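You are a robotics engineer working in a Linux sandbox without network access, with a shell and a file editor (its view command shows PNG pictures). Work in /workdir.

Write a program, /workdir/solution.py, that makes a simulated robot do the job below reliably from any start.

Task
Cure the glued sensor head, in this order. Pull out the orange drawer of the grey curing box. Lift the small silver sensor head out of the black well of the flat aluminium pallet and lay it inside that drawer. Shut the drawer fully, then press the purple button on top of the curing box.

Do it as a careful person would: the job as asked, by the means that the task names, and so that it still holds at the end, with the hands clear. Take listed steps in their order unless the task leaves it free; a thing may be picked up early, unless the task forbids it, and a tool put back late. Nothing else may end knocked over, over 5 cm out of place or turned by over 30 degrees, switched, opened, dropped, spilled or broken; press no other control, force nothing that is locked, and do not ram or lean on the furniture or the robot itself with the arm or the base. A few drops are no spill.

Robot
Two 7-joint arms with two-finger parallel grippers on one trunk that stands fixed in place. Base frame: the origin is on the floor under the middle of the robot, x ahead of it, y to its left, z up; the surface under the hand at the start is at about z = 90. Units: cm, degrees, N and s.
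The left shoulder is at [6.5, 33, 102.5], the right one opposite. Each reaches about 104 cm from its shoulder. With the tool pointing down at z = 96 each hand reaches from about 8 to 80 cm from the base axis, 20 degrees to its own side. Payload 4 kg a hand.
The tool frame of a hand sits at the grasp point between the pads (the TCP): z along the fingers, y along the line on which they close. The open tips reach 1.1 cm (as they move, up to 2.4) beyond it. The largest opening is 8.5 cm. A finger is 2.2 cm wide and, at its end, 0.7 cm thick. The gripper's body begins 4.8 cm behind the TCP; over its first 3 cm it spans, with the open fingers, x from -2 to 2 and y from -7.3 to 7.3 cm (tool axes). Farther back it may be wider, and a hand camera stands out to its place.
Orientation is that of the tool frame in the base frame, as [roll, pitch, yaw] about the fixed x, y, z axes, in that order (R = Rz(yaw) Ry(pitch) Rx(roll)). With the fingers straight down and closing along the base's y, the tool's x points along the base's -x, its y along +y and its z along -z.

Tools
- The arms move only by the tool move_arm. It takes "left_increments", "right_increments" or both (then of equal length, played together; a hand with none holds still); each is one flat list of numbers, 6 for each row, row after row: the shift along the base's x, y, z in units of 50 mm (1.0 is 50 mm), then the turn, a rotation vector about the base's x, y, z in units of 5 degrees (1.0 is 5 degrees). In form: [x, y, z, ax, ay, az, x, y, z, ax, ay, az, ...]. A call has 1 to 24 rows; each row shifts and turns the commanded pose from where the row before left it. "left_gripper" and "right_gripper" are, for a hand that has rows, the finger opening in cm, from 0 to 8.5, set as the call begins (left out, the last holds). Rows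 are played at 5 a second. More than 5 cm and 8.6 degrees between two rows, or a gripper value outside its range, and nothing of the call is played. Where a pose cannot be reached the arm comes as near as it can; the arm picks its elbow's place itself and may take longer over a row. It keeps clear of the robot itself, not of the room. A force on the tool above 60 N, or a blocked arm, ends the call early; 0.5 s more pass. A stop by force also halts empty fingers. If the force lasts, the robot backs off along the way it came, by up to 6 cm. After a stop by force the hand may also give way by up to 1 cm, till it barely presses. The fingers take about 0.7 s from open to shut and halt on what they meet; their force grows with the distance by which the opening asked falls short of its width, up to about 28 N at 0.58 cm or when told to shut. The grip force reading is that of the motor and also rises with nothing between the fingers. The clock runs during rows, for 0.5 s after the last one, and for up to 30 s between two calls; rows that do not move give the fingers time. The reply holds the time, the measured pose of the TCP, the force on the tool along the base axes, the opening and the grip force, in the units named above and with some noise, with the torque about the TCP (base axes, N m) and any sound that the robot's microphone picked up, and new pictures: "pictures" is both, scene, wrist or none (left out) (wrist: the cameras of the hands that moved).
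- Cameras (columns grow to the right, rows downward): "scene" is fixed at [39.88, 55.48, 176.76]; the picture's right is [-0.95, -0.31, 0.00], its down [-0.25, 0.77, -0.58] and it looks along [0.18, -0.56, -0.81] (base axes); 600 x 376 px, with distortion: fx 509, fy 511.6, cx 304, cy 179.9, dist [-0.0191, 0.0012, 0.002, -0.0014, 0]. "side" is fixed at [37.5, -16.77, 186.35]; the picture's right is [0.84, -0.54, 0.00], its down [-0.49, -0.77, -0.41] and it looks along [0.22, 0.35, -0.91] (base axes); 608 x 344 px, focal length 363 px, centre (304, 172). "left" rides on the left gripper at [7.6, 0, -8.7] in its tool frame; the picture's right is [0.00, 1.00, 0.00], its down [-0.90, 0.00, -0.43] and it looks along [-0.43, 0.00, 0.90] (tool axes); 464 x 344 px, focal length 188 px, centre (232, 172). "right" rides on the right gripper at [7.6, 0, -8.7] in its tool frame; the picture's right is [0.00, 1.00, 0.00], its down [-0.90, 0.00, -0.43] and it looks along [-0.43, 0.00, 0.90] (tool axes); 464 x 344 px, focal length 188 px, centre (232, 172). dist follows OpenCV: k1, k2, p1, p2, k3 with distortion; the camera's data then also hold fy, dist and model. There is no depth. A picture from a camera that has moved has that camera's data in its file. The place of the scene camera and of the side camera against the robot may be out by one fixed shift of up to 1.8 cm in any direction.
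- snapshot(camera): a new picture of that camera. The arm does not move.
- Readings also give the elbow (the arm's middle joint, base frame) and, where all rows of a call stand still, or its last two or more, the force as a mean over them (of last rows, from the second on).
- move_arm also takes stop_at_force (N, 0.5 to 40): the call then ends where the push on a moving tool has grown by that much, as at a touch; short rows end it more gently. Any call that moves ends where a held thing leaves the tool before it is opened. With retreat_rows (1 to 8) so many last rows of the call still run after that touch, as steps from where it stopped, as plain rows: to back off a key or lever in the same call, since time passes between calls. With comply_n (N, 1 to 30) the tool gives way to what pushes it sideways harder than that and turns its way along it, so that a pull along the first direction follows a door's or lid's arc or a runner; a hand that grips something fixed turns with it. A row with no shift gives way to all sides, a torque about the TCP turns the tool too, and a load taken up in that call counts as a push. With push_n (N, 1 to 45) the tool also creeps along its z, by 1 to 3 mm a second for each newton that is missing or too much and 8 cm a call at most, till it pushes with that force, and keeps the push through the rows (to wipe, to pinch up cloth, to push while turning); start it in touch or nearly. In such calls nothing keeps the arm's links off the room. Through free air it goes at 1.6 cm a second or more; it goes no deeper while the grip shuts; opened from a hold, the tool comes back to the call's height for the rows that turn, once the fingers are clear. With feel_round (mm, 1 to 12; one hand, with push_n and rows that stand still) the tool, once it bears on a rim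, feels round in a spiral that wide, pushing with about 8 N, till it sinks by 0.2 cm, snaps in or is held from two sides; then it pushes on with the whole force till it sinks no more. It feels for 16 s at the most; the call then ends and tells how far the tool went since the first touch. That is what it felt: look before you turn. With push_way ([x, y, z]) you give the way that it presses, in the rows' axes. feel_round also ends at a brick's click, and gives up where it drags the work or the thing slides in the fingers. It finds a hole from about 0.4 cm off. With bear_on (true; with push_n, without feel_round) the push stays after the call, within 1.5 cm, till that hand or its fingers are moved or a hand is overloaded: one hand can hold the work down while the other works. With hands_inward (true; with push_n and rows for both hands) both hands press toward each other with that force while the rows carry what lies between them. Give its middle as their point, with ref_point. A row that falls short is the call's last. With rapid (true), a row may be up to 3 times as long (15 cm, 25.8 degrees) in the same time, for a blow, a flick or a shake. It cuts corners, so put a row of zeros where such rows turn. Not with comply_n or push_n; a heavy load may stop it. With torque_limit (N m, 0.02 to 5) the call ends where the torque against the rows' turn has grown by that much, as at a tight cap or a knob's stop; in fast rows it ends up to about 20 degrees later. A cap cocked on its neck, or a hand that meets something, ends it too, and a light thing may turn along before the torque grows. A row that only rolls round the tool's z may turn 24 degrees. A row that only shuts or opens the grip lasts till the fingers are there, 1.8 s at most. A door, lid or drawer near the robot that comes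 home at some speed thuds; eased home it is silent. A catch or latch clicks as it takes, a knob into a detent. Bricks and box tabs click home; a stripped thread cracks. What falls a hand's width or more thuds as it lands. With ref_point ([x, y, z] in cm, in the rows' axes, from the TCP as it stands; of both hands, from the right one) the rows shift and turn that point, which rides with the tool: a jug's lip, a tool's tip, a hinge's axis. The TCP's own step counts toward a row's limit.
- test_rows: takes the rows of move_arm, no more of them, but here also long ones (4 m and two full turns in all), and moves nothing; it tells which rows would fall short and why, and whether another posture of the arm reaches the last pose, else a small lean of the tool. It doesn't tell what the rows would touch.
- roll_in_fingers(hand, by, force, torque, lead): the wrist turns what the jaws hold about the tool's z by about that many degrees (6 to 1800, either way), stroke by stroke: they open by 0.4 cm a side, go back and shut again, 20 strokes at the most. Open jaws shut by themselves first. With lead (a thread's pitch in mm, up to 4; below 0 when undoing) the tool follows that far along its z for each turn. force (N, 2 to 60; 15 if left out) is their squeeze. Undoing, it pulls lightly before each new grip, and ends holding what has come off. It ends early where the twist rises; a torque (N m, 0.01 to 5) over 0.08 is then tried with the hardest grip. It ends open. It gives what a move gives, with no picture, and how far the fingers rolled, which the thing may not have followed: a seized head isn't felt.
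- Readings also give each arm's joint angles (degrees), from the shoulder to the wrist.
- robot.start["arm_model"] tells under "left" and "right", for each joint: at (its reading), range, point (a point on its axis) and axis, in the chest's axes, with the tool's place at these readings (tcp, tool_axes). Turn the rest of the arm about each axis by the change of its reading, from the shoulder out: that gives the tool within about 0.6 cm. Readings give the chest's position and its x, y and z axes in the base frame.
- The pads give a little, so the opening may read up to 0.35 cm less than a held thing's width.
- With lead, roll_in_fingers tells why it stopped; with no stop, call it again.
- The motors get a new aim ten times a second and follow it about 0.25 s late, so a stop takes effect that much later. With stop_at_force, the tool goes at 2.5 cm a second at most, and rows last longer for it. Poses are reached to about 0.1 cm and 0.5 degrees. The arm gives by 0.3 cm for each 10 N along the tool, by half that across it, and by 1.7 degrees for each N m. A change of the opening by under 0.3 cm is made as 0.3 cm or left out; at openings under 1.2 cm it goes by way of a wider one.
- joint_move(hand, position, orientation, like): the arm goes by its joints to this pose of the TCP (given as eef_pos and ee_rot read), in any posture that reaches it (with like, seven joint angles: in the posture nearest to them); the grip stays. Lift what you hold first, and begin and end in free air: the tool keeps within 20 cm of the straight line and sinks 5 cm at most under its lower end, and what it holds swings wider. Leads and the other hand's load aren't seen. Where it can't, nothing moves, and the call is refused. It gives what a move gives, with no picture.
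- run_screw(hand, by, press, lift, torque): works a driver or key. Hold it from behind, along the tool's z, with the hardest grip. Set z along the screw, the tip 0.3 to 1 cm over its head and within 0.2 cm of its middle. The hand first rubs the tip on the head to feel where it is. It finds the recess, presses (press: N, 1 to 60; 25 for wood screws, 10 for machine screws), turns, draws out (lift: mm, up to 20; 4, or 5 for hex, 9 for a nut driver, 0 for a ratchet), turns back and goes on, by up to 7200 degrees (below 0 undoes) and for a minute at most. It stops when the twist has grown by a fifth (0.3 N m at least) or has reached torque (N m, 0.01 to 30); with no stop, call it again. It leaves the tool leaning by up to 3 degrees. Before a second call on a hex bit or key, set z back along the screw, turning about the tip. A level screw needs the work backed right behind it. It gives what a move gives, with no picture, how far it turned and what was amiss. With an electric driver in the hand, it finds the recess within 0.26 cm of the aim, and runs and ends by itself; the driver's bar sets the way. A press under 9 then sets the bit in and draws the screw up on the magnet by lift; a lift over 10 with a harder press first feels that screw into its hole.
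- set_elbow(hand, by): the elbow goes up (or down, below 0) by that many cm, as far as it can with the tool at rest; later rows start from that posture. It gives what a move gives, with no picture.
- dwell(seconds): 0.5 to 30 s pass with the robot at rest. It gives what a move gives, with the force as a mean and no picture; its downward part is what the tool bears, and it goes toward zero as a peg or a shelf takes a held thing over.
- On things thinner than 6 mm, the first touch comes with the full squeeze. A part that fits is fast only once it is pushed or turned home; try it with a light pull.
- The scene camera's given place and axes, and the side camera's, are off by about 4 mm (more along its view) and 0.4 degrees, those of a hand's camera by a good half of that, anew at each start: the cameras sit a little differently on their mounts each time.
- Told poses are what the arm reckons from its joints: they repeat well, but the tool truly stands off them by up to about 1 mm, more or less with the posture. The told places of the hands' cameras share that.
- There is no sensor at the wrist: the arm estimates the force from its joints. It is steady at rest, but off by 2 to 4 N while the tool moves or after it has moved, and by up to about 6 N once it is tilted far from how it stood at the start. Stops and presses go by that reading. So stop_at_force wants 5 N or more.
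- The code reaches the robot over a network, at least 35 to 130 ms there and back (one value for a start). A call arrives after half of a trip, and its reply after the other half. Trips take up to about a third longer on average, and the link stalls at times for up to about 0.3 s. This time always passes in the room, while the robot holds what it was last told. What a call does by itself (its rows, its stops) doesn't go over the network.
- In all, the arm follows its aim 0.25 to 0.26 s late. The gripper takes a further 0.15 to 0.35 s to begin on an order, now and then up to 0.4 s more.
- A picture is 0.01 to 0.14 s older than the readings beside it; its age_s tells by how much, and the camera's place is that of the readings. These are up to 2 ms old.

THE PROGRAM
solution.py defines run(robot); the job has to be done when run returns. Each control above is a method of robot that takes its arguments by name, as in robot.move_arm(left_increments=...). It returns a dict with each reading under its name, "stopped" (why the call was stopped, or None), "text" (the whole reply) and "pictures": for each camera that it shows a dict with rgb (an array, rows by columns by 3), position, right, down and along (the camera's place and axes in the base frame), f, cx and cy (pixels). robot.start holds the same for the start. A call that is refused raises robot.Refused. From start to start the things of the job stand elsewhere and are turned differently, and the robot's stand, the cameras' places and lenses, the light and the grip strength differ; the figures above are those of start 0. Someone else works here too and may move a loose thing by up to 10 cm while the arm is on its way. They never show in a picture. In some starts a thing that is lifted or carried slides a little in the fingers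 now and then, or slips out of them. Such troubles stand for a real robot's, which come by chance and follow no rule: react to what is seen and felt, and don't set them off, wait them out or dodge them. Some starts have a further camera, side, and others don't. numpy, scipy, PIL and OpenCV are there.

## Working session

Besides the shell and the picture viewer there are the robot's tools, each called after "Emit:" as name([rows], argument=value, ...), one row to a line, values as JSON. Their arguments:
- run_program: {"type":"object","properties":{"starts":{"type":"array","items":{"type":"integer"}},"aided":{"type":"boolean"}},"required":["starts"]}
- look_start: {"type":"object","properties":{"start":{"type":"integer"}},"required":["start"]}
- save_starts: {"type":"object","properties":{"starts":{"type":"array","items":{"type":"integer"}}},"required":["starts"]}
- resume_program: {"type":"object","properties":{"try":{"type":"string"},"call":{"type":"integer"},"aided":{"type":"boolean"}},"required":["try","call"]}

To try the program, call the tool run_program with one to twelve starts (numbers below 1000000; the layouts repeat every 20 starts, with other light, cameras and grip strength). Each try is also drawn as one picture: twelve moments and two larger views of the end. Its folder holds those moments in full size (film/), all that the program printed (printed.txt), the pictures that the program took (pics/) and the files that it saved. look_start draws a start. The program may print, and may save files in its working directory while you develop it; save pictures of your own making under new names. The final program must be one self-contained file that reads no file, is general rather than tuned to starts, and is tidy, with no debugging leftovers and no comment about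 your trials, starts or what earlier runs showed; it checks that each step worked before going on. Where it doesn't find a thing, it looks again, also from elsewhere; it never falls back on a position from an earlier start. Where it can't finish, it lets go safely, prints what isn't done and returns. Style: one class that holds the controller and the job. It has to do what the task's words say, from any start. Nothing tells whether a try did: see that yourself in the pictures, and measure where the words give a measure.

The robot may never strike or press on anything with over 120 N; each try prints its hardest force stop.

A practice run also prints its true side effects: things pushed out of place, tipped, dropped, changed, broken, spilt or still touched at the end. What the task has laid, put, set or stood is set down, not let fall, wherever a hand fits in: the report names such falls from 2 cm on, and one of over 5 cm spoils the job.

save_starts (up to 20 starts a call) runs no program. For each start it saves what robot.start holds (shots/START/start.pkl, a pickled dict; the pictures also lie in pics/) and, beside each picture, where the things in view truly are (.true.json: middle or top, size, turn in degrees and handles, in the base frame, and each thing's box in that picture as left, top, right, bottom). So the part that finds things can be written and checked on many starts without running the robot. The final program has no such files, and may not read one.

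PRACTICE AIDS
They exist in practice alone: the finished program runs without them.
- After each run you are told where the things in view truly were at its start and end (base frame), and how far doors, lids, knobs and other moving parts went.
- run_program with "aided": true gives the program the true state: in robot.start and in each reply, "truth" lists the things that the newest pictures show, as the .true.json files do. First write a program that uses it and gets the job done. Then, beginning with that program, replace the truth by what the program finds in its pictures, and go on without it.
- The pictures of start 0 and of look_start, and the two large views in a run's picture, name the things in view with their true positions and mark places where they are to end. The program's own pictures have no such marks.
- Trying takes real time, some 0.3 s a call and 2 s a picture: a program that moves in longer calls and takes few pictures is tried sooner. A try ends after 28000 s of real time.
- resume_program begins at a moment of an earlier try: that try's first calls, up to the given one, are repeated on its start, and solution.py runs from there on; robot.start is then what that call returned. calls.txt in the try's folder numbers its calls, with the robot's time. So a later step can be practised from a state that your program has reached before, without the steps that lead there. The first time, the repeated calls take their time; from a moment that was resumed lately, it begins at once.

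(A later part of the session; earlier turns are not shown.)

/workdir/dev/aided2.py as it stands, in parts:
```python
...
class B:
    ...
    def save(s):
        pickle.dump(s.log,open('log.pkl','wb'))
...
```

Emit:
run_program(starts=[110,111,112,113,114,115,116,117,118,119])

```text
start 110: the program ran to its end; ended at 133 s after 77 calls; force stops 0; side effects: none; picture: runs/017_start110/film.png
truly, at the start (base frame, cm): curing drawer middle [66.0, 13.5, 92.7], slid to 0.0 (shut 0.0, open 11.5); sensor head middle [38.9, -12.0, 92.1], turned -90.0 degrees; purple start button middle [67.0, 9.0, 101.5], slid to -0.0 (shut 0.0, open 0.3); conveyor pallet middle [38.9, -12.0, 91.2], turned -90.0 degrees; red emergency stop button middle [49.8, 34.5, 96.5], slid to 0.0 (shut 0.0, open 0.6); main switch middle [55.7, 33.5, 95.4], turned to 90.0 degrees (shut 0.0, open 90.0); cure time dial middle [67.0, 18.0, 101.9], turned to 0.0 degrees (shut 0.0, open 110.0); blue reset button middle [50.3, 42.5, 95.0], slid to -0.0 (shut 0.0, open 0.3); conveyor switch middle [55.7, 39.5, 95.4], turned to 0.0 degrees (shut 0.0, open 70.0)
truly, at the end (base frame, cm): curing drawer middle [66.0, 13.5, 92.7], slid to -0.0 (shut 0.0, open 11.5); sensor head middle [67.7, 13.7, 92.6], turned -87.0 degrees; purple start button middle [67.0, 9.0, 101.5], slid to -0.0 (shut 0.0, open 0.3); cure time dial middle [67.0, 18.0, 101.9], turned to 0.0 degrees (shut 0.0, open 110.0); red emergency stop button middle [49.8, 34.5, 96.5], slid to 0.0 (shut 0.0, open 0.6); main switch middle [55.7, 33.5, 95.4], turned to 90.0 degrees (shut 0.0, open 90.0); lid middle [66.9, 29.0, 94.5], turned -91.0 degrees; sample jar middle [66.9, 29.0, 92.4], turned -91.0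 degrees; conveyor switch middle [55.7, 39.5, 95.4], turned to 0.0 degrees (shut 0.0, open 70.0); blue reset button middle [50.3, 42.5, 95.0], slid to -0.0 (shut 0.0, open 0.3); conveyor pallet middle [38.9, -12.0, 91.2], turned -90.0 degrees; transfer switch middle [55.7, 45.5, 95.4], turned to 0.0 degrees (shut 0.0, open 70.0); black camera button middle [50.3, 47.5, 95.0], slid to -0.0 (shut 0.0, open 0.3); top right drawer middle [37.7, 3.2, 74.8], slid to 0.0 (shut 0.0, open 36.0); bench scale tare button middle [66.4, -18.5, 91.9], slid to -0.0 (shut 0.0, open 0.2); glue dose dial middle [55.7, 51.5, 95.4], turned to 55.0 degrees (shut 0.0, open 110.0)
truly, parts that move: curing drawer slides from 0 (shut) to 115 (open) mm: 0 at the start, 0 to 115 on the way, -0 at the end; purple start button slides from 0 (shut) to 3 (open) mm: -0 at the start, -0 to 3 on the way, -0 at the end; red emergency stop button slides from 0 (shut) to 6 (open) mm: 0 at the start, 0 to 0 on the way, 0 at the end; main switch turns from 0 (shut) to 90 (open) degrees: 90 at the start, 90 to 90 on the way, 90 at the end; cure time dial turns from 0 (shut) to 110 (open) degrees: 0 at the start, 0 to 0 on the way, 0 at the end; blue reset button slides from 0 (shut) to 3 (open) mm: -0 at the start, -0 to -0 on the way, -0 at the end; conveyor switch turns from 0 (shut) to 70 (open) degrees: 0 at the start, 0 to 0 on the way, 0 at the end; transfer switch turns from 0 (shut) to 70 (open) degrees: 0 at the start, 0 to 0 on the way, 0 at the end
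Done: the sensor head is in the shut drawer and the cure was started.

start 111: the program ran to its end; ended at 148 s after 90 calls; force stops 0; side effects: none; picture: runs/017_start111/film.png
truly, at the start (base frame, cm): curing drawer middle [66.0, 23.5, 92.7], slid to 0.0 (shut 0.0, open 11.5); sensor head middle [48.4, -2.0, 92.1], turned -90.0 degrees; purple start button middle [67.0, 19.0, 101.5], slid to -0.0 (shut 0.0, open 0.3); conveyor pallet middle [48.4, -2.0, 91.2], turned -90.0 degrees; red emergency stop button middle [49.8, 44.5, 96.5], slid to 0.0 (shut 0.0, open 0.6); bench scale tare button middle [66.4, -8.5, 91.9], slid to -0.0 (shut 0.0, open 0.2); main switch middle [55.7, 43.5, 95.4], turned to 90.0 degrees (shut 0.0, open 90.0); cure time dial middle [67.0, 28.0, 101.9], turned to 0.0 degrees (shut 0.0, open 110.0)
truly, at the end (base frame, cm): curing drawer middle [66.0, 23.5, 92.7], slid to 0.0 (shut 0.0, open 11.5); sensor head middle [67.9, 23.4, 92.6], turned -93.0 degrees; purple start button middle [67.0, 19.0, 101.5], slid to -0.0 (shut 0.0, open 0.3); cure time dial middle [67.0, 28.0, 101.9], turned to 0.0 degrees (shut 0.0, open 110.0); red emergency stop button middle [49.8, 44.5, 96.5], slid to 0.0 (shut 0.0, open 0.6); main switch middle [55.7, 43.5, 95.4], turned to 90.0 degrees (shut 0.0, open 90.0); conveyor switch middle [55.7, 49.5, 95.4], turned to 0.0 degrees (shut 0.0, open 70.0); conveyor pallet middle [48.4, -2.0, 91.2], turned -90.0 degrees; blue reset button middle [50.3, 52.5, 95.0], slid to -0.0 (shut 0.0, open 0.3); lid middle [76.4, 39.0, 94.5], turned -91.0 degrees; transfer switch middle [55.7, 55.5, 95.4], turned to 0.0 degrees (shut 0.0, open 70.0); sample jar middle [76.4, 39.0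, 92.4], turned -91.0 degrees; top right drawer middle [37.8, 13.2, 74.8], slid to 0.0 (shut 0.0, open 36.0); bench scale tare button middle [66.4, -8.5, 91.9], slid to -0.0 (shut 0.0, open 0.2); bench scale middle [75.0, -3.0, 90.9], turned -90.0 degrees; blue air lever middle [76.0, 55.0, 97.8], turned to 90.0 degrees (shut 0.0, open 90.0)
truly, parts that move: curing drawer slides from 0 (shut) to 115 (open) mm: 0 at the start, 0 to 115 on the way, 0 at the end; purple start button slides from 0 (shut) to 3 (open) mm: -0 at the start, -0 to 3 on the way, -0 at the end; red emergency stop button slides from 0 (shut) to 6 (open) mm: 0 at the start, 0 to 0 on the way, 0 at the end; bench scale tare button slides from 0 (shut) to 2 (open) mm: -0 at the start, -0 to -0 on the way, -0 at the end; main switch turns from 0 (shut) to 90 (open) degrees: 90 at the start, 90 to 90 on the way, 90 at the end; cure time dial turns from 0 (shut) to 110 (open) degrees: 0 at the start, 0 to 0 on the way, 0 at the end; conveyor switch turns from 0 (shut) to 70 (open) degrees: 0 at the start, 0 to 0 on the way, 0 at the end; blue reset button slides from 0 (shut) to 3 (open) mm: -0 at the start, -0 to -0 on the way, -0 at the end
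Done: the sensor head is in the shut drawer and the cure was started.

start 112: the program ran to its end; ended at 144 s after 88 calls; force stops 0; side effects: none; picture: runs/017_start112/film.png
truly, at the start (base frame, cm): curing drawer middle [71.0, 23.5, 92.7], slid to 0.0 (shut 0.0, open 11.5); sensor head middle [58.8, -2.0, 92.1], turned -90.0 degrees; purple start button middle [72.0, 19.0, 101.5], slid to -0.0 (shut 0.0, open 0.3); conveyor pallet middle [58.8, -2.0, 91.2], turned -90.0 degrees; red emergency stop button middle [54.8, 44.5, 96.5], slid to 0.0 (shut 0.0, open 0.6)
truly, at the end (base frame, cm): curing drawer middle [71.0, 23.5, 92.7], slid to 0.0 (shut 0.0, open 11.5); sensor head middle [72.6, 23.5, 92.6], turned -96.0 degrees; purple start button middle [72.0, 19.0, 101.5], slid to -0.0 (shut 0.0, open 0.3); cure time dial middle [72.0, 28.0, 101.9], turned to 0.0 degrees (shut 0.0, open 110.0); red emergency stop button middle [54.8, 44.5, 96.5], slid to 0.0 (shut 0.0, open 0.6); main switch middle [60.7, 43.5, 95.4], turned to 90.0 degrees (shut 0.0, open 90.0); conveyor switch middle [60.7, 49.5, 95.4], turned to 0.0 degrees (shut 0.0, open 70.0); conveyor pallet middle [58.8, -2.0, 91.2], turned -90.0 degrees; blue reset button middle [55.3, 52.5, 95.0], slid to -0.0 (shut 0.0, open 0.3); transfer switch middle [60.7, 55.5, 95.4], turned to 0.0 degrees (shut 0.0, open 70.0); black camera button middle [55.3, 57.5, 95.0], slid to -0.0 (shut 0.0, open 0.3); top right drawer middle [42.8, 13.2, 74.8], slid to 0.0 (shut 0.0, open 36.0); lid middle [86.8, 39.0, 94.5], turned -91.0 degrees; bench scale tare button middle [71.4, -8.5, 91.9], slid to -0.0 (shut 0.0, open 0.2); sample jar middle [86.8, 39.0, 92.4], turned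 -91.0 degrees; glue dose dial middle [60.7, 61.5, 95.4], turned to 55.0 degrees (shut 0.0, open 110.0)
truly, parts that move: curing drawer slides from 0 (shut) to 115 (open) mm: 0 at the start, 0 to 115 on the way, 0 at the end; purple start button slides from 0 (shut) to 3 (open) mm: -0 at the start, -0 to 3 on the way, -0 at the end; red emergency stop button slides from 0 (shut) to 6 (open) mm: 0 at the start, 0 to 0 on the way, 0 at the end; cure time dial turns from 0 (shut) to 110 (open) degrees: 0 at the start, 0 to 0 on the way, 0 at the end; main switch turns from 0 (shut) to 90 (open) degrees: 90 at the start, 90 to 90 on the way, 90 at the end; conveyor switch turns from 0 (shut) to 70 (open) degrees: 0 at the start, 0 to 0 on the way, 0 at the end; blue reset button slides from 0 (shut) to 3 (open) mm: -0 at the start, -0 to -0 on the way, -0 at the end; transfer switch turns from 0 (shut) to 70 (open) degrees: 0 at the start, 0 to 0 on the way, 0 at the end
Done: the sensor head is in the shut drawer and the cure was started.

start 113: the program ran to its end; ended at 132 s after 77 calls; force stops 0; side effects: none; picture: runs/017_start113/film.png
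truly, at the start (base frame, cm): curing drawer middle [66.0, 13.5, 92.7], slid to 0.0 (shut 0.0, open 11.5); sensor head middle [52.6, -12.0, 92.1], turned -90.0 degrees; purple start button middle [67.0, 9.0, 101.5], slid to -0.0 (shut 0.0, open 0.3); red emergency stop button middle [49.8, 34.5, 96.5], slid to 0.0 (shut 0.0, open 0.6); conveyor pallet middle [52.6, -12.0, 91.2], turned -90.0 degrees; main switch middle [55.7, 33.5, 95.4], turned to 90.0 degrees (shut 0.0, open 90.0); cure time dial middle [67.0, 18.0, 101.9], turned to 0.0 degrees (shut 0.0, open 110.0); blue reset button middle [50.3, 42.5, 95.0], slid to -0.0 (shut 0.0, open 0.3); conveyor switch middle [55.7, 39.5, 95.4], turned to 0.0 degrees (shut 0.0, open 70.0)
truly, at the end (base frame, cm): curing drawer middle [66.0, 13.5, 92.7], slid to 0.0 (shut 0.0, open 11.5); sensor head middle [67.6, 13.6, 92.6], turned -94.0 degrees; purple start button middle [67.0, 9.0, 101.5], slid to -0.0 (shut 0.0, open 0.3); cure time dial middle [67.0, 18.0, 101.9], turned to 0.0 degrees (shut 0.0, open 110.0); red emergency stop button middle [49.8, 34.5, 96.5], slid to 0.0 (shut 0.0, open 0.6); main switch middle [55.7, 33.5, 95.4], turned to 90.0 degrees (shut 0.0, open 90.0); conveyor switch middle [55.7, 39.5, 95.4], turned to 0.0 degrees (shut 0.0, open 70.0); conveyor pallet middle [52.6, -12.0, 91.2], turned -90.0 degrees; blue reset button middle [50.3, 42.5, 95.0], slid to -0.0 (shut 0.0, open 0.3); transfer switch middle [55.7, 45.5, 95.4], turned to 0.0 degrees (shut 0.0, open 70.0); black camera button middle [50.3, 47.5, 95.0], slid to -0.0 (shut 0.0, open 0.3); top right drawer middle [37.7, 3.2, 74.8], slid to 0.0 (shut 0.0, open 36.0); lid middle [80.6, 29.0, 94.5], turned -91.0 degrees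; sample jar middle [80.6, 29.0, 92.4], turned -91.0 degrees; bench scale tare button middle [66.4, -18.5, 91.9], slid to -0.0 (shut 0.0, open 0.2); glue dose dial middle [55.7, 51.5, 95.4], turned to 55.0 degrees (shut 0.0, open 110.0)
truly, parts that move: curing drawer slides from 0 (shut) to 115 (open) mm: 0 at the start, 0 to 115 on the way, 0 at the end; purple start button slides from 0 (shut) to 3 (open) mm: -0 at the start, -0 to 3 on the way, -0 at the end; red emergency stop button slides from 0 (shut) to 6 (open) mm: 0 at the start, 0 to 0 on the way, 0 at the end; main switch turns from 0 (shut) to 90 (open) degrees: 90 at the start, 90 to 90 on the way, 90 at the end; cure time dial turns from 0 (shut) to 110 (open) degrees: 0 at the start, 0 to 0 on the way, 0 at the end; blue reset button slides from 0 (shut) to 3 (open) mm: -0 at the start, -0 to -0 on the way, -0 at the end; conveyor switch turns from 0 (shut) to 70 (open) degrees: 0 at the start, 0 to 0 on the way, 0 at the end; transfer switch turns from 0 (shut) to 70 (open) degrees: 0 at the start, 0 to 0 on the way, 0 at the end
Done: the sensor head is in the shut drawer and the cure was started.

start 114: the program ran to its end; ended at 134 s after 77 calls; force stops 0; side effects: none; picture: runs/017_start114/film.png
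truly, at the start (base frame, cm): curing drawer middle [66.0, 23.5, 92.7], slid to 0.0 (shut 0.0, open 11.5); sensor head middle [41.5, -2.0, 92.1], turned -90.0 degrees; purple start button middle [67.0, 19.0, 101.5], slid to -0.0 (shut 0.0, open 0.3); conveyor pallet middle [41.5, -2.0, 91.2], turned -90.0 degrees; red emergency stop button middle [49.8, 44.5, 96.5], slid to 0.0 (shut 0.0, open 0.6); bench scale tare button middle [66.4, -8.5, 91.9], slid to -0.0 (shut 0.0, open 0.2)
truly, at the end (base frame, cm): curing drawer middle [66.0, 23.5, 92.7], slid to 0.0 (shut 0.0, open 11.5); sensor head middle [67.7, 23.4, 92.6], turned -90.0 degrees; purple start button middle [67.0, 19.0, 101.5], slid to -0.0 (shut 0.0, open 0.3); cure time dial middle [67.0, 28.0, 101.9], turned to 0.0 degrees (shut 0.0, open 110.0); red emergency stop button middle [49.8, 44.5, 96.5], slid to 0.0 (shut 0.0, open 0.6); main switch middle [55.7, 43.5, 95.4], turned to 90.0 degrees (shut 0.0, open 90.0); lid middle [69.5, 39.0, 94.5], turned -91.0 degrees; conveyor switch middle [55.7, 49.5, 95.4], turned to 0.0 degrees (shut 0.0, open 70.0); sample jar middle [69.5, 39.0, 92.4], turned -91.0 degrees; blue reset button middle [50.3, 52.5, 95.0], slid to -0.0 (shut 0.0, open 0.3); conveyor pallet middle [41.5, -2.0, 91.2], turned -90.0 degrees; transfer switch middle [55.7, 55.5, 95.4], turned to 0.0 degrees (shut 0.0, open 70.0); black camera button middle [50.3, 57.5, 95.0], slid to -0.0 (shut 0.0, open 0.3); top right drawer middle [37.8, 13.2, 74.8], slid to 0.0 (shut 0.0, open 36.0); bench scale tare button middle [66.4, -8.5, 91.9], slid to -0.0 (shut 0.0, open 0.2); glue dose dial middle [55.7, 61.5, 95.4], turned to 55.0 degrees (shut 0.0, open 110.0)
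truly, parts that move: curing drawer slides from 0 (shut) to 115 (open) mm: 0 at the start, 0 to 115 on the way, 0 at the end; purple start button slides from 0 (shut) to 3 (open) mm: -0 at the start, -0 to 3 on the way, -0 at the end; red emergency stop button slides from 0 (shut) to 6 (open) mm: 0 at the start, 0 to 0 on the way, 0 at the end; bench scale tare button slides from 0 (shut) to 2 (open) mm: -0 at the start, -0 to -0 on the way, -0 at the end; cure time dial turns from 0 (shut) to 110 (open) degrees: 0 at the start, 0 to 0 on the way, 0 at the end; main switch turns from 0 (shut) to 90 (open) degrees: 90 at the start, 90 to 90 on the way, 90 at the end; conveyor switch turns from 0 (shut) to 70 (open) degrees: 0 at the start, 0 to 0 on the way, 0 at the end; blue reset button slides from 0 (shut) to 3 (open) mm: -0 at the start, -0 to -0 on the way, -0 at the end
Done: the sensor head is in the shut drawer and the cure was started.

start 115: the program ran to its end; ended at 138 s after 77 calls; force stops 0; side effects: none; picture: runs/017_start115/film.png
truly, at the start (base frame, cm): curing drawer middle [66.0, 23.5, 92.7], slid to 0.0 (shut 0.0, open 11.5); sensor head middle [49.2, -2.0, 92.1], turned -90.0 degrees; purple start button middle [67.0, 19.0, 101.5], slid to -0.0 (shut 0.0, open 0.3); conveyor pallet middle [49.2, -2.0, 91.2], turned -90.0 degrees; red emergency stop button middle [49.8, 44.5, 96.5], slid to 0.0 (shut 0.0, open 0.6); bench scale tare button middle [66.4, -8.5, 91.9], slid to -0.0 (shut 0.0, open 0.2); main switch middle [55.7, 43.5, 95.4], turned to 90.0 degrees (shut 0.0, open 90.0)
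truly, at the end (base frame, cm): curing drawer middle [66.0, 23.5, 92.7], slid to 0.0 (shut 0.0, open 11.5); sensor head middle [67.9, 23.4, 92.6], turned -89.0 degrees; purple start button middle [67.0, 19.0, 101.5], slid to -0.0 (shut 0.0, open 0.3); cure time dial middle [67.0, 28.0, 101.9], turned to 0.0 degrees (shut 0.0, open 110.0); red emergency stop button middle [49.8, 44.5, 96.5], slid to 0.0 (shut 0.0, open 0.6); main switch middle [55.7, 43.5, 95.4], turned to 90.0 degrees (shut 0.0, open 90.0); conveyor switch middle [55.7, 49.5, 95.4], turned to 0.0 degrees (shut 0.0, open 70.0); conveyor pallet middle [49.2, -2.0, 91.2], turned -90.0 degrees; blue reset button middle [50.3, 52.5, 95.0], slid to -0.0 (shut 0.0, open 0.3); transfer switch middle [55.7, 55.5, 95.4], turned to 0.0 degrees (shut 0.0, open 70.0); lid middle [77.2, 39.0, 94.5], turned -91.0 degrees; black camera button middle [50.3, 57.5, 95.0], slid to -0.0 (shut 0.0, open 0.3); sample jar middle [77.2, 39.0, 92.4], turned -91.0 degrees; top right drawer middle [37.8, 13.2, 74.8], slid to 0.0 (shut 0.0, open 36.0); bench scale tare button middle [66.4, -8.5, 91.9], slid to -0.0 (shut 0.0, open 0.2); bench scale middle [75.0, -3.0, 90.9], turned -90.0 degrees
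truly, parts that move: curing drawer slides from 0 (shut) to 115 (open) mm: 0 at the start, 0 to 115 on the way, 0 at the end; purple start button slides from 0 (shut) to 3 (open) mm: -0 at the start, -0 to 3 on the way, -0 at the end; red emergency stop button slides from 0 (shut) to 6 (open) mm: 0 at the start, 0 to 0 on the way, 0 at the end; bench scale tare button slides from 0 (shut) to 2 (open) mm: -0 at the start, -0 to -0 on the way, -0 at the end; main switch turns from 0 (shut) to 90 (open) degrees: 90 at the start, 90 to 90 on the way, 90 at the end; cure time dial turns from 0 (shut) to 110 (open) degrees: 0 at the start, 0 to 0 on the way, 0 at the end; conveyor switch turns from 0 (shut) to 70 (open) degrees: 0 at the start, 0 to 0 on the way, 0 at the end; blue reset button slides from 0 (shut) to 3 (open) mm: -0 at the start, -0 to -0 on the way, -0 at the end
Done: the sensor head is in the shut drawer and the cure was started.

start 116: the program ran to its end; ended at 143 s after 89 calls; force stops 0; side effects: none; picture: runs/017_start116/film.png
truly, at the start (base frame, cm): curing drawer middle [76.0, 13.5, 92.7], slid to 0.0 (shut 0.0, open 11.5); sensor head middle [63.6, -12.0, 92.1], turned -90.0 degrees; purple start button middle [77.0, 9.0, 101.5], slid to -0.0 (shut 0.0, open 0.3); red emergency stop button middle [59.8, 34.5, 96.5], slid to 0.0 (shut 0.0, open 0.6); conveyor pallet middle [63.6, -12.0, 91.2], turned -90.0 degrees
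truly, at the end (base frame, cm): curing drawer middle [76.0, 13.5, 92.7], slid to 0.0 (shut 0.0, open 11.5); sensor head middle [77.4, 13.5, 92.6], turned -90.0 degrees; purple start button middle [77.0, 9.0, 101.5], slid to -0.0 (shut 0.0, open 0.3); cure time dial middle [77.0, 18.0, 101.9], turned to 0.0 degrees (shut 0.0, open 110.0); red emergency stop button middle [59.8, 34.5, 96.5], slid to 0.0 (shut 0.0, open 0.6); main switch middle [65.7, 33.5, 95.4], turned to 90.0 degrees (shut 0.0, open 90.0); conveyor switch middle [65.7, 39.5, 95.4], turned to 0.0 degrees (shut 0.0, open 70.0); conveyor pallet middle [63.6, -12.0, 91.2], turned -90.0 degrees; blue reset button middle [60.3, 42.5, 95.0], slid to -0.0 (shut 0.0, open 0.3); transfer switch middle [65.7, 45.5, 95.4], turned to 0.0 degrees (shut 0.0, open 70.0); top right drawer middle [47.7, 3.2, 74.8], slid to 0.0 (shut 0.0, open 36.0); lid middle [91.6, 29.0, 94.5], turned -91.0 degrees; bench scale tare button middle [76.4, -18.5, 91.9], slid to -0.0 (shut 0.0, open 0.2); sample jar middle [91.6, 29.0, 92.4], turned -91.0 degrees; bench scale middle [85.0, -13.0, 90.9], turned -90.0 degrees; blue air lever middle [86.0, 45.0, 97.8], turned to 90.0 degrees (shut 0.0, open 90.0)
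truly, parts that move: curing drawer slides from 0 (shut) to 115 (open) mm: 0 at the start, 0 to 115 on the way, 0 at the end; purple start button slides from 0 (shut) to 3 (open) mm: -0 at the start, -0 to 3 on the way, -0 at the end; red emergency stop button slides from 0 (shut) to 6 (open) mm: 0 at the start, 0 to 0 on the way, 0 at the end; cure time dial turns from 0 (shut) to 110 (open) degrees: 0 at the start, 0 to 0 on the way, 0 at the end; main switch turns from 0 (shut) to 90 (open) degrees: 90 at the start, 90 to 90 on the way, 90 at the end; conveyor switch turns from 0 (shut) to 70 (open) degrees: 0 at the start, 0 to 0 on the way, 0 at the end; blue reset button slides from 0 (shut) to 3 (open) mm: -0 at the start, -0 to -0 on the way, -0 at the end; transfer switch turns from 0 (shut) to 70 (open) degrees: 0 at the start, 0 to 0 on the way, 0 at the end
Done: the sensor head is in the shut drawer and the cure was started.

start 117: the program ran to its end; ended at 168 s after 104 calls; force stops 0; side effects: none; picture: runs/017_start117/film.png
truly, at the start (base frame, cm): curing drawer middle [66.0, 23.5, 92.7], slid to 0.0 (shut 0.0, open 11.5); sensor head middle [54.5, -2.0, 92.1], turned -90.0 degrees; purple start button middle [67.0, 19.0, 101.5], slid to -0.0 (shut 0.0, open 0.3); conveyor pallet middle [54.5, -2.0, 91.2], turned -90.0 degrees; red emergency stop button middle [49.8, 44.5, 96.5], slid to 0.0 (shut 0.0, open 0.6); bench scale tare button middle [66.4, -8.5, 91.9], slid to -0.0 (shut 0.0, open 0.2); main switch middle [55.7, 43.5, 95.4], turned to 90.0 degrees (shut 0.0, open 90.0)
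truly, at the end (base frame, cm): curing drawer middle [66.0, 23.5, 92.7], slid to 0.0 (shut 0.0, open 11.5); sensor head middle [67.5, 23.5, 92.6], turned -90.0 degrees; purple start button middle [67.0, 19.0, 101.5], slid to -0.0 (shut 0.0, open 0.3); cure time dial middle [67.0, 28.0, 101.9], turned to 0.0 degrees (shut 0.0, open 110.0); red emergency stop button middle [49.8, 44.5, 96.5], slid to 0.0 (shut 0.0, open 0.6); main switch middle [55.7, 43.5, 95.4], turned to 90.0 degrees (shut 0.0, open 90.0); conveyor switch middle [55.7, 49.5, 95.4], turned to 0.0 degrees (shut 0.0, open 70.0); blue reset button middle [50.3, 52.5, 95.0], slid to -0.0 (shut 0.0, open 0.3); conveyor pallet middle [54.5, -2.0, 91.2], turned -90.0 degrees; transfer switch middle [55.7, 55.5, 95.4], turned to 0.0 degrees (shut 0.0, open 70.0); lid middle [82.5, 39.0, 94.5], turned -91.0 degrees; bench scale tare button middle [66.4, -8.5, 91.9], slid to -0.0 (shut 0.0, open 0.2); glue dose dial middle [55.7, 61.5, 95.4], turned to 55.0 degrees (shut 0.0, open 110.0); white gauge button middle [50.3, 62.5, 95.0], slid to -0.0 (shut 0.0, open 0.3); sample jar middle [82.5, 39.0, 92.4], turned -91.0 degrees; bench scale middle [75.0, -3.0, 90.9], turned -90.0 degrees
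truly, parts that move: curing drawer slides from 0 (shut) to 115 (open) mm: 0 at the start, 0 to 115 on the way, 0 at the end; purple start button slides from 0 (shut) to 3 (open) mm: -0 at the start, -0 to 3 on the way, -0 at the end; red emergency stop button slides from 0 (shut) to 6 (open) mm: 0 at the start, 0 to 0 on the way, 0 at the end; bench scale tare button slides from 0 (shut) to 2 (open) mm: -0 at the start, -0 to -0 on the way, -0 at the end; main switch turns from 0 (shut) to 90 (open) degrees: 90 at the start, 90 to 90 on the way, 90 at the end; cure time dial turns from 0 (shut) to 110 (open) degrees: 0 at the start, 0 to 0 on the way, 0 at the end; conveyor switch turns from 0 (shut) to 70 (open) degrees: 0 at the start, 0 to 0 on the way, 0 at the end; blue reset button slides from 0 (shut) to 3 (open) mm: -0 at the start, -0 to -0 on the way, -0 at the end
Done: the sensor head is in the shut drawer and the cure was started.

start 118: the program ran to its end; ended at 140 s after 77 calls; force stops 0; side effects: none; picture: runs/017_start118/film.png
truly, at the start (base frame, cm): curing drawer middle [66.0, 23.5, 92.7], slid to 0.0 (shut 0.0, open 11.5); sensor head middle [49.5, -2.0, 92.1], turned -90.0 degrees; purple start button middle [67.0, 19.0, 101.5], slid to -0.0 (shut 0.0, open 0.3); conveyor pallet middle [49.5, -2.0, 91.2], turned -90.0 degrees; red emergency stop button middle [49.8, 44.5, 96.5], slid to 0.0 (shut 0.0, open 0.6); bench scale tare button middle [66.4, -8.5, 91.9], slid to -0.0 (shut 0.0, open 0.2)
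truly, at the end (base frame, cm): curing drawer middle [66.0, 23.5, 92.7], slid to 0.0 (shut 0.0, open 11.5); sensor head middle [67.8, 23.5, 92.6], turned -92.0 degrees; purple start button middle [67.0, 19.0, 101.5], slid to -0.0 (shut 0.0, open 0.3); cure time dial middle [67.0, 28.0, 101.9], turned to 0.0 degrees (shut 0.0, open 110.0); red emergency stop button middle [49.8, 44.5, 96.5], slid to 0.0 (shut 0.0, open 0.6); main switch middle [55.7, 43.5, 95.4], turned to 90.0 degrees (shut 0.0, open 90.0); conveyor switch middle [55.7, 49.5, 95.4], turned to 0.0 degrees (shut 0.0, open 70.0); conveyor pallet middle [49.5, -2.0, 91.2], turned -90.0 degrees; blue reset button middle [50.3, 52.5, 95.0], slid to -0.0 (shut 0.0, open 0.3); transfer switch middle [55.7, 55.5, 95.4], turned to 0.0 degrees (shut 0.0, open 70.0); lid middle [77.5, 39.0, 94.5], turned -91.0 degrees; black camera button middle [50.3, 57.5, 95.0], slid to -0.0 (shut 0.0, open 0.3); sample jar middle [77.5, 39.0, 92.4], turned -91.0 degrees; top right drawer middle [37.8, 13.2, 74.8], slid to 0.0 (shut 0.0, open 36.0); bench scale tare button middle [66.4, -8.5, 91.9], slid to -0.0 (shut 0.0, open 0.2); glue dose dial middle [55.7, 61.5, 95.4], turned to 55.0 degrees (shut 0.0, open 110.0)
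truly, parts that move: curing drawer slides from 0 (shut) to 115 (open) mm: 0 at the start, 0 to 115 on the way, 0 at the end; purple start button slides from 0 (shut) to 3 (open) mm: -0 at the start, -0 to 3 on the way, -0 at the end; red emergency stop button slides from 0 (shut) to 6 (open) mm: 0 at the start, 0 to 0 on the way, 0 at the end; bench scale tare button slides from 0 (shut) to 2 (open) mm: -0 at the start, -0 to -0 on the way, -0 at the end; cure time dial turns from 0 (shut) to 110 (open) degrees: 0 at the start, 0 to 0 on the way, 0 at the end; main switch turns from 0 (shut) to 90 (open) degrees: 90 at the start, 90 to 90 on the way, 90 at the end; conveyor switch turns from 0 (shut) to 70 (open) degrees: 0 at the start, 0 to 0 on the way, 0 at the end; blue reset button slides from 0 (shut) to 3 (open) mm: -0 at the start, -0 to -0 on the way, -0 at the end
Done: the sensor head is in the shut drawer and the cure was started.

start 119: the program ran to its end; ended at 132 s after 77 calls; force stops 0; side effects: none; picture: runs/017_start119/film.png
truly, at the start (base frame, cm): curing drawer middle [66.0, 23.5, 92.7], slid to 0.0 (shut 0.0, open 11.5); sensor head middle [49.5, -2.0, 92.1], turned -90.0 degrees; purple start button middle [67.0, 19.0, 101.5], slid to -0.0 (shut 0.0, open 0.3); red emergency stop button middle [49.8, 44.5, 96.5], slid to 0.0 (shut 0.0, open 0.6); conveyor pallet middle [49.5, -2.0, 91.2], turned -90.0 degrees; main switch middle [55.7, 43.5, 95.4], turned to 90.0 degrees (shut 0.0, open 90.0); blue reset button middle [50.3, 52.5, 95.0], slid to -0.0 (shut 0.0, open 0.3); conveyor switch middle [55.7, 49.5, 95.4], turned to 0.0 degrees (shut 0.0, open 70.0); cure time dial middle [67.0, 28.0,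 101.9], turned to 0.0 degrees (shut 0.0, open 110.0); black camera button middle [50.3, 57.5, 95.0], slid to -0.0 (shut 0.0, open 0.3); transfer switch middle [55.7, 55.5, 95.4], turned to 0.0 degrees (shut 0.0, open 70.0); bench scale tare button middle [66.4, -8.5, 91.9], slid to -0.0 (shut 0.0, open 0.2)
truly, at the end (base frame, cm): curing drawer middle [66.0, 23.5, 92.7], slid to 0.0 (shut 0.0, open 11.5); sensor head middle [67.7, 23.5, 92.6], turned -93.0 degrees; purple start button middle [67.0, 19.0, 101.5], slid to -0.0 (shut 0.0, open 0.3); cure time dial middle [67.0, 28.0, 101.9], turned to 0.0 degrees (shut 0.0, open 110.0); red emergency stop button middle [49.8, 44.5, 96.5], slid to 0.0 (shut 0.0, open 0.6); main switch middle [55.7, 43.5, 95.4], turned to 90.0 degrees (shut 0.0, open 90.0); conveyor switch middle [55.7, 49.5, 95.4], turned to 0.0 degrees (shut 0.0, open 70.0); conveyor pallet middle [49.5, -2.0, 91.2], turned -90.0 degrees; blue reset button middle [50.3, 52.5, 95.0], slid to -0.0 (shut 0.0, open 0.3); transfer switch middle [55.7, 55.5, 95.4], turned to 0.0 degrees (shut 0.0, open 70.0); lid middle [77.5, 39.0, 94.5], turned -91.0 degrees; sample jar middle [77.5, 39.0, 92.4], turned -91.0 degrees; top right drawer middle [37.7, 13.2, 74.8], slid to 0.0 (shut 0.0, open 36.0); bench scale tare button middle [66.4, -8.5, 91.9], slid to -0.0 (shut 0.0, open 0.2); bench scale middle [75.0, -3.0, 90.9], turned -90.0 degrees; blue air lever middle [76.0, 55.0, 97.8], turned to 90.0 degrees (shut 0.0, open 90.0)
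truly, parts that move: curing drawer slides from 0 (shut) to 115 (open) mm: 0 at the start, 0 to 115 on the way, 0 at the end; purple start button slides from 0 (shut) to 3 (open) mm: -0 at the start, -0 to 3 on the way, -0 at the end; red emergency stop button slides from 0 (shut) to 6 (open) mm: 0 at the start, 0 to 0 on the way, 0 at the end; main switch turns from 0 (shut) to 90 (open) degrees: 90 at the start, 90 to 90 on the way, 90 at the end; blue reset button slides from 0 (shut) to 3 (open) mm: -0 at the start, -0 to -0 on the way, -0 at the end; conveyor switch turns from 0 (shut) to 70 (open) degrees: 0 at the start, 0 to 0 on the way, 0 at the end; cure time dial turns from 0 (shut) to 110 (open) degrees: 0 at the start, 0 to 0 on the way, 0 at the end; black camera button slides from 0 (shut) to 3 (open) mm: -0 at the start, -0 to -0 on the way, -0 at the end
Done: the sensor head is in the shut drawer and the cure was started.
```

```bash
cd /workdir; python3 - <<'E'
import glob,os,json
from PIL import Image, ImageDraw
import numpy as np
def sheet(runs,out,n=9):
    W=Image.new('RGB',(232*n,172*len(runs)))
    for r,d in enumerate(runs):
        fs=sorted(glob.glob(f'runs/{d}/pics/*_left.png'))[8:8+n]
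        for k,f in enumerate(fs):
            im=Image.open(f).convert('RGB').crop((87,60,377,275)).resize((232,172))
            ImageDraw.Draw(im).text((3,3),d[-3:]+':'+os.path.basename(f)[:3],fill=(255,0,0)); W.paste(im,(232*k,172*r))
    W.save(out)
sheet(['016_start104','016_start107','017_start111','017_start112','017_start116','017_start117'],'/tmp/a.png',8)
E
```

```text
(no output)
```

View /tmp/a.png

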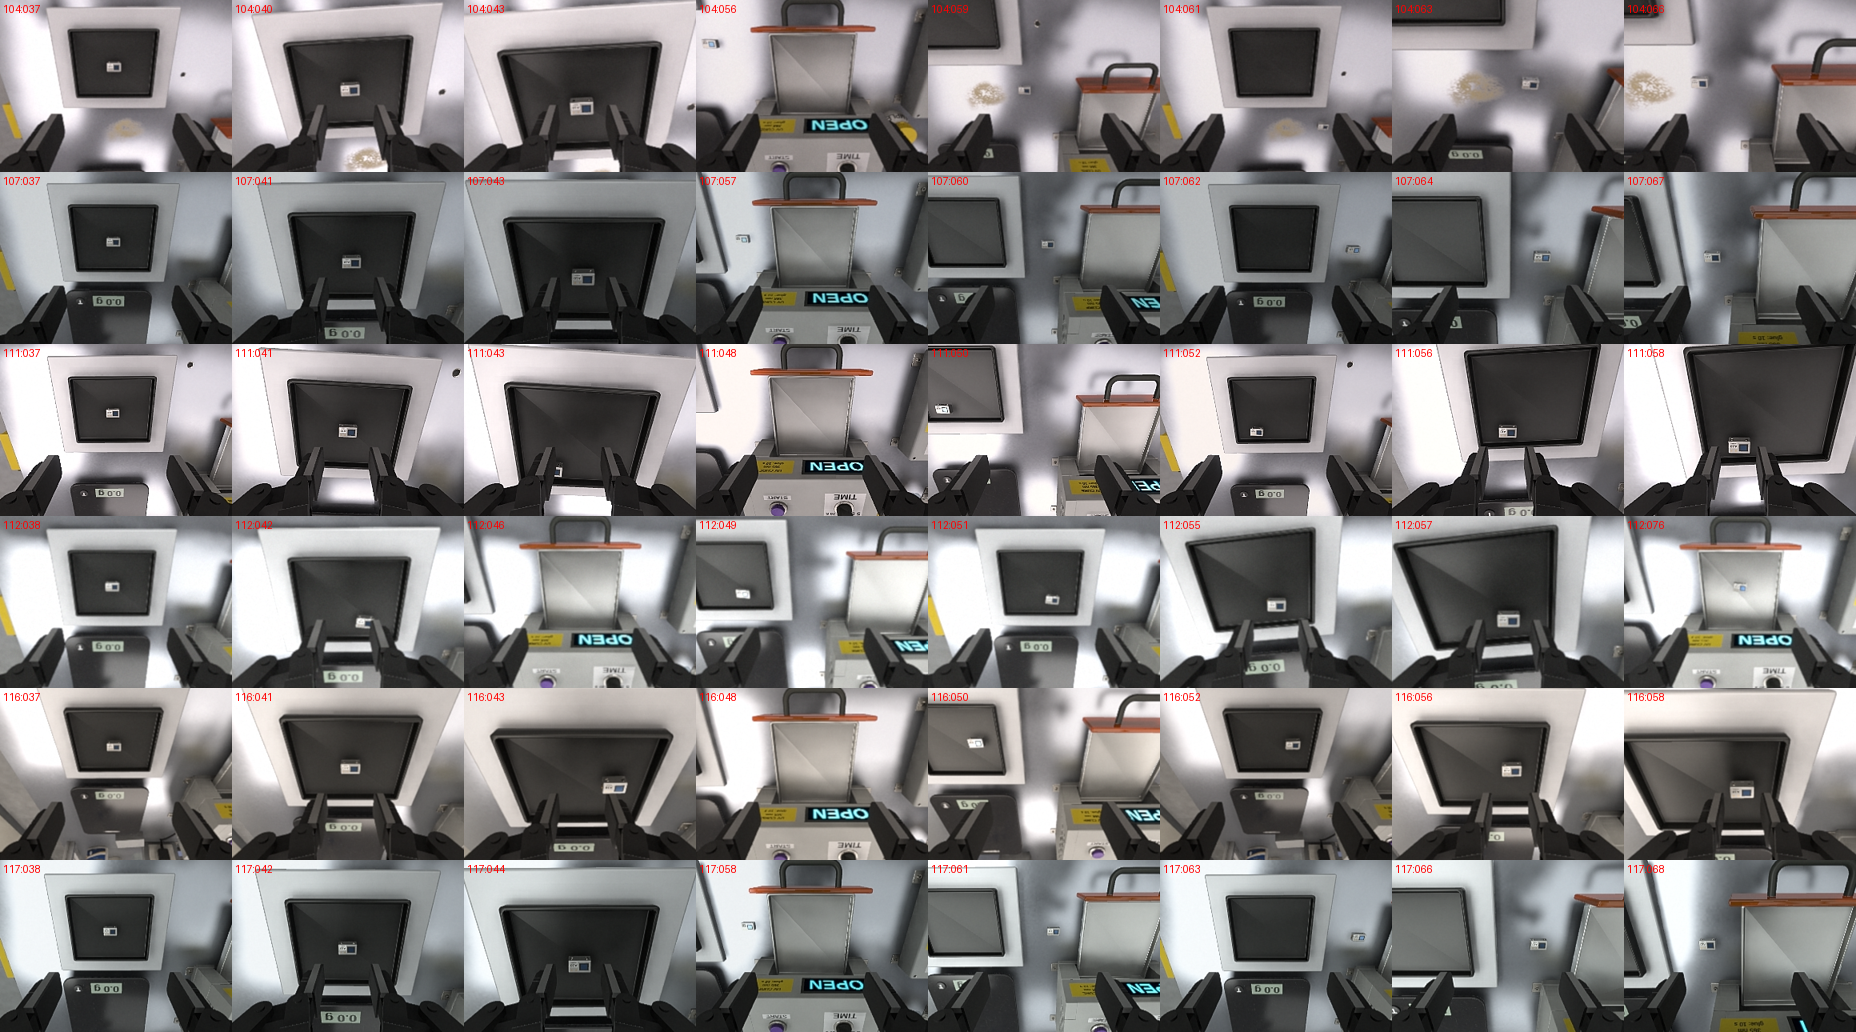

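```bash
cd /workdir; python3 - <<'E'
import glob,os
from PIL import Image, ImageDraw
fs=[f'runs/016_start107/pics/{k:03d}_left.png' for k in (67,73,78,80,85,87,93,95,113)]+sorted(glob.glob('runs/016_start107/pics/*_left.png'))[-1:]
W=Image.new('RGB',(348*5,258*2))
for k,f in enumerate(fs):
    im=Image.open(f).convert('RGB').resize((348,258)); ImageDraw.Draw(im).text((3,3),os.path.basename(f)[:3],fill=(255,0,0)); W.paste(im,(348*(k%5),258*(k//5)))
W.save('/tmp/a.png')
E
sed -n 44,58p runs/016_start107/calls.txt | tr '\n' ';'
```

```text
44 66.5 s move_arm;45 67.7 s move_arm;46 68.9 s move_arm;47 69.0 s snapshot;48 70.4 s move_arm;49 70.5 s snapshot;50 71.9 s move_arm;51 72.0 s snapshot;52 74.8 s move_arm;53 74.9 s snapshot;54 76.1 s move_arm;55 76.2 s snapshot;56 77.4 s move_arm;57 78.2 s move_arm;58 81.7 s move_arm;
```

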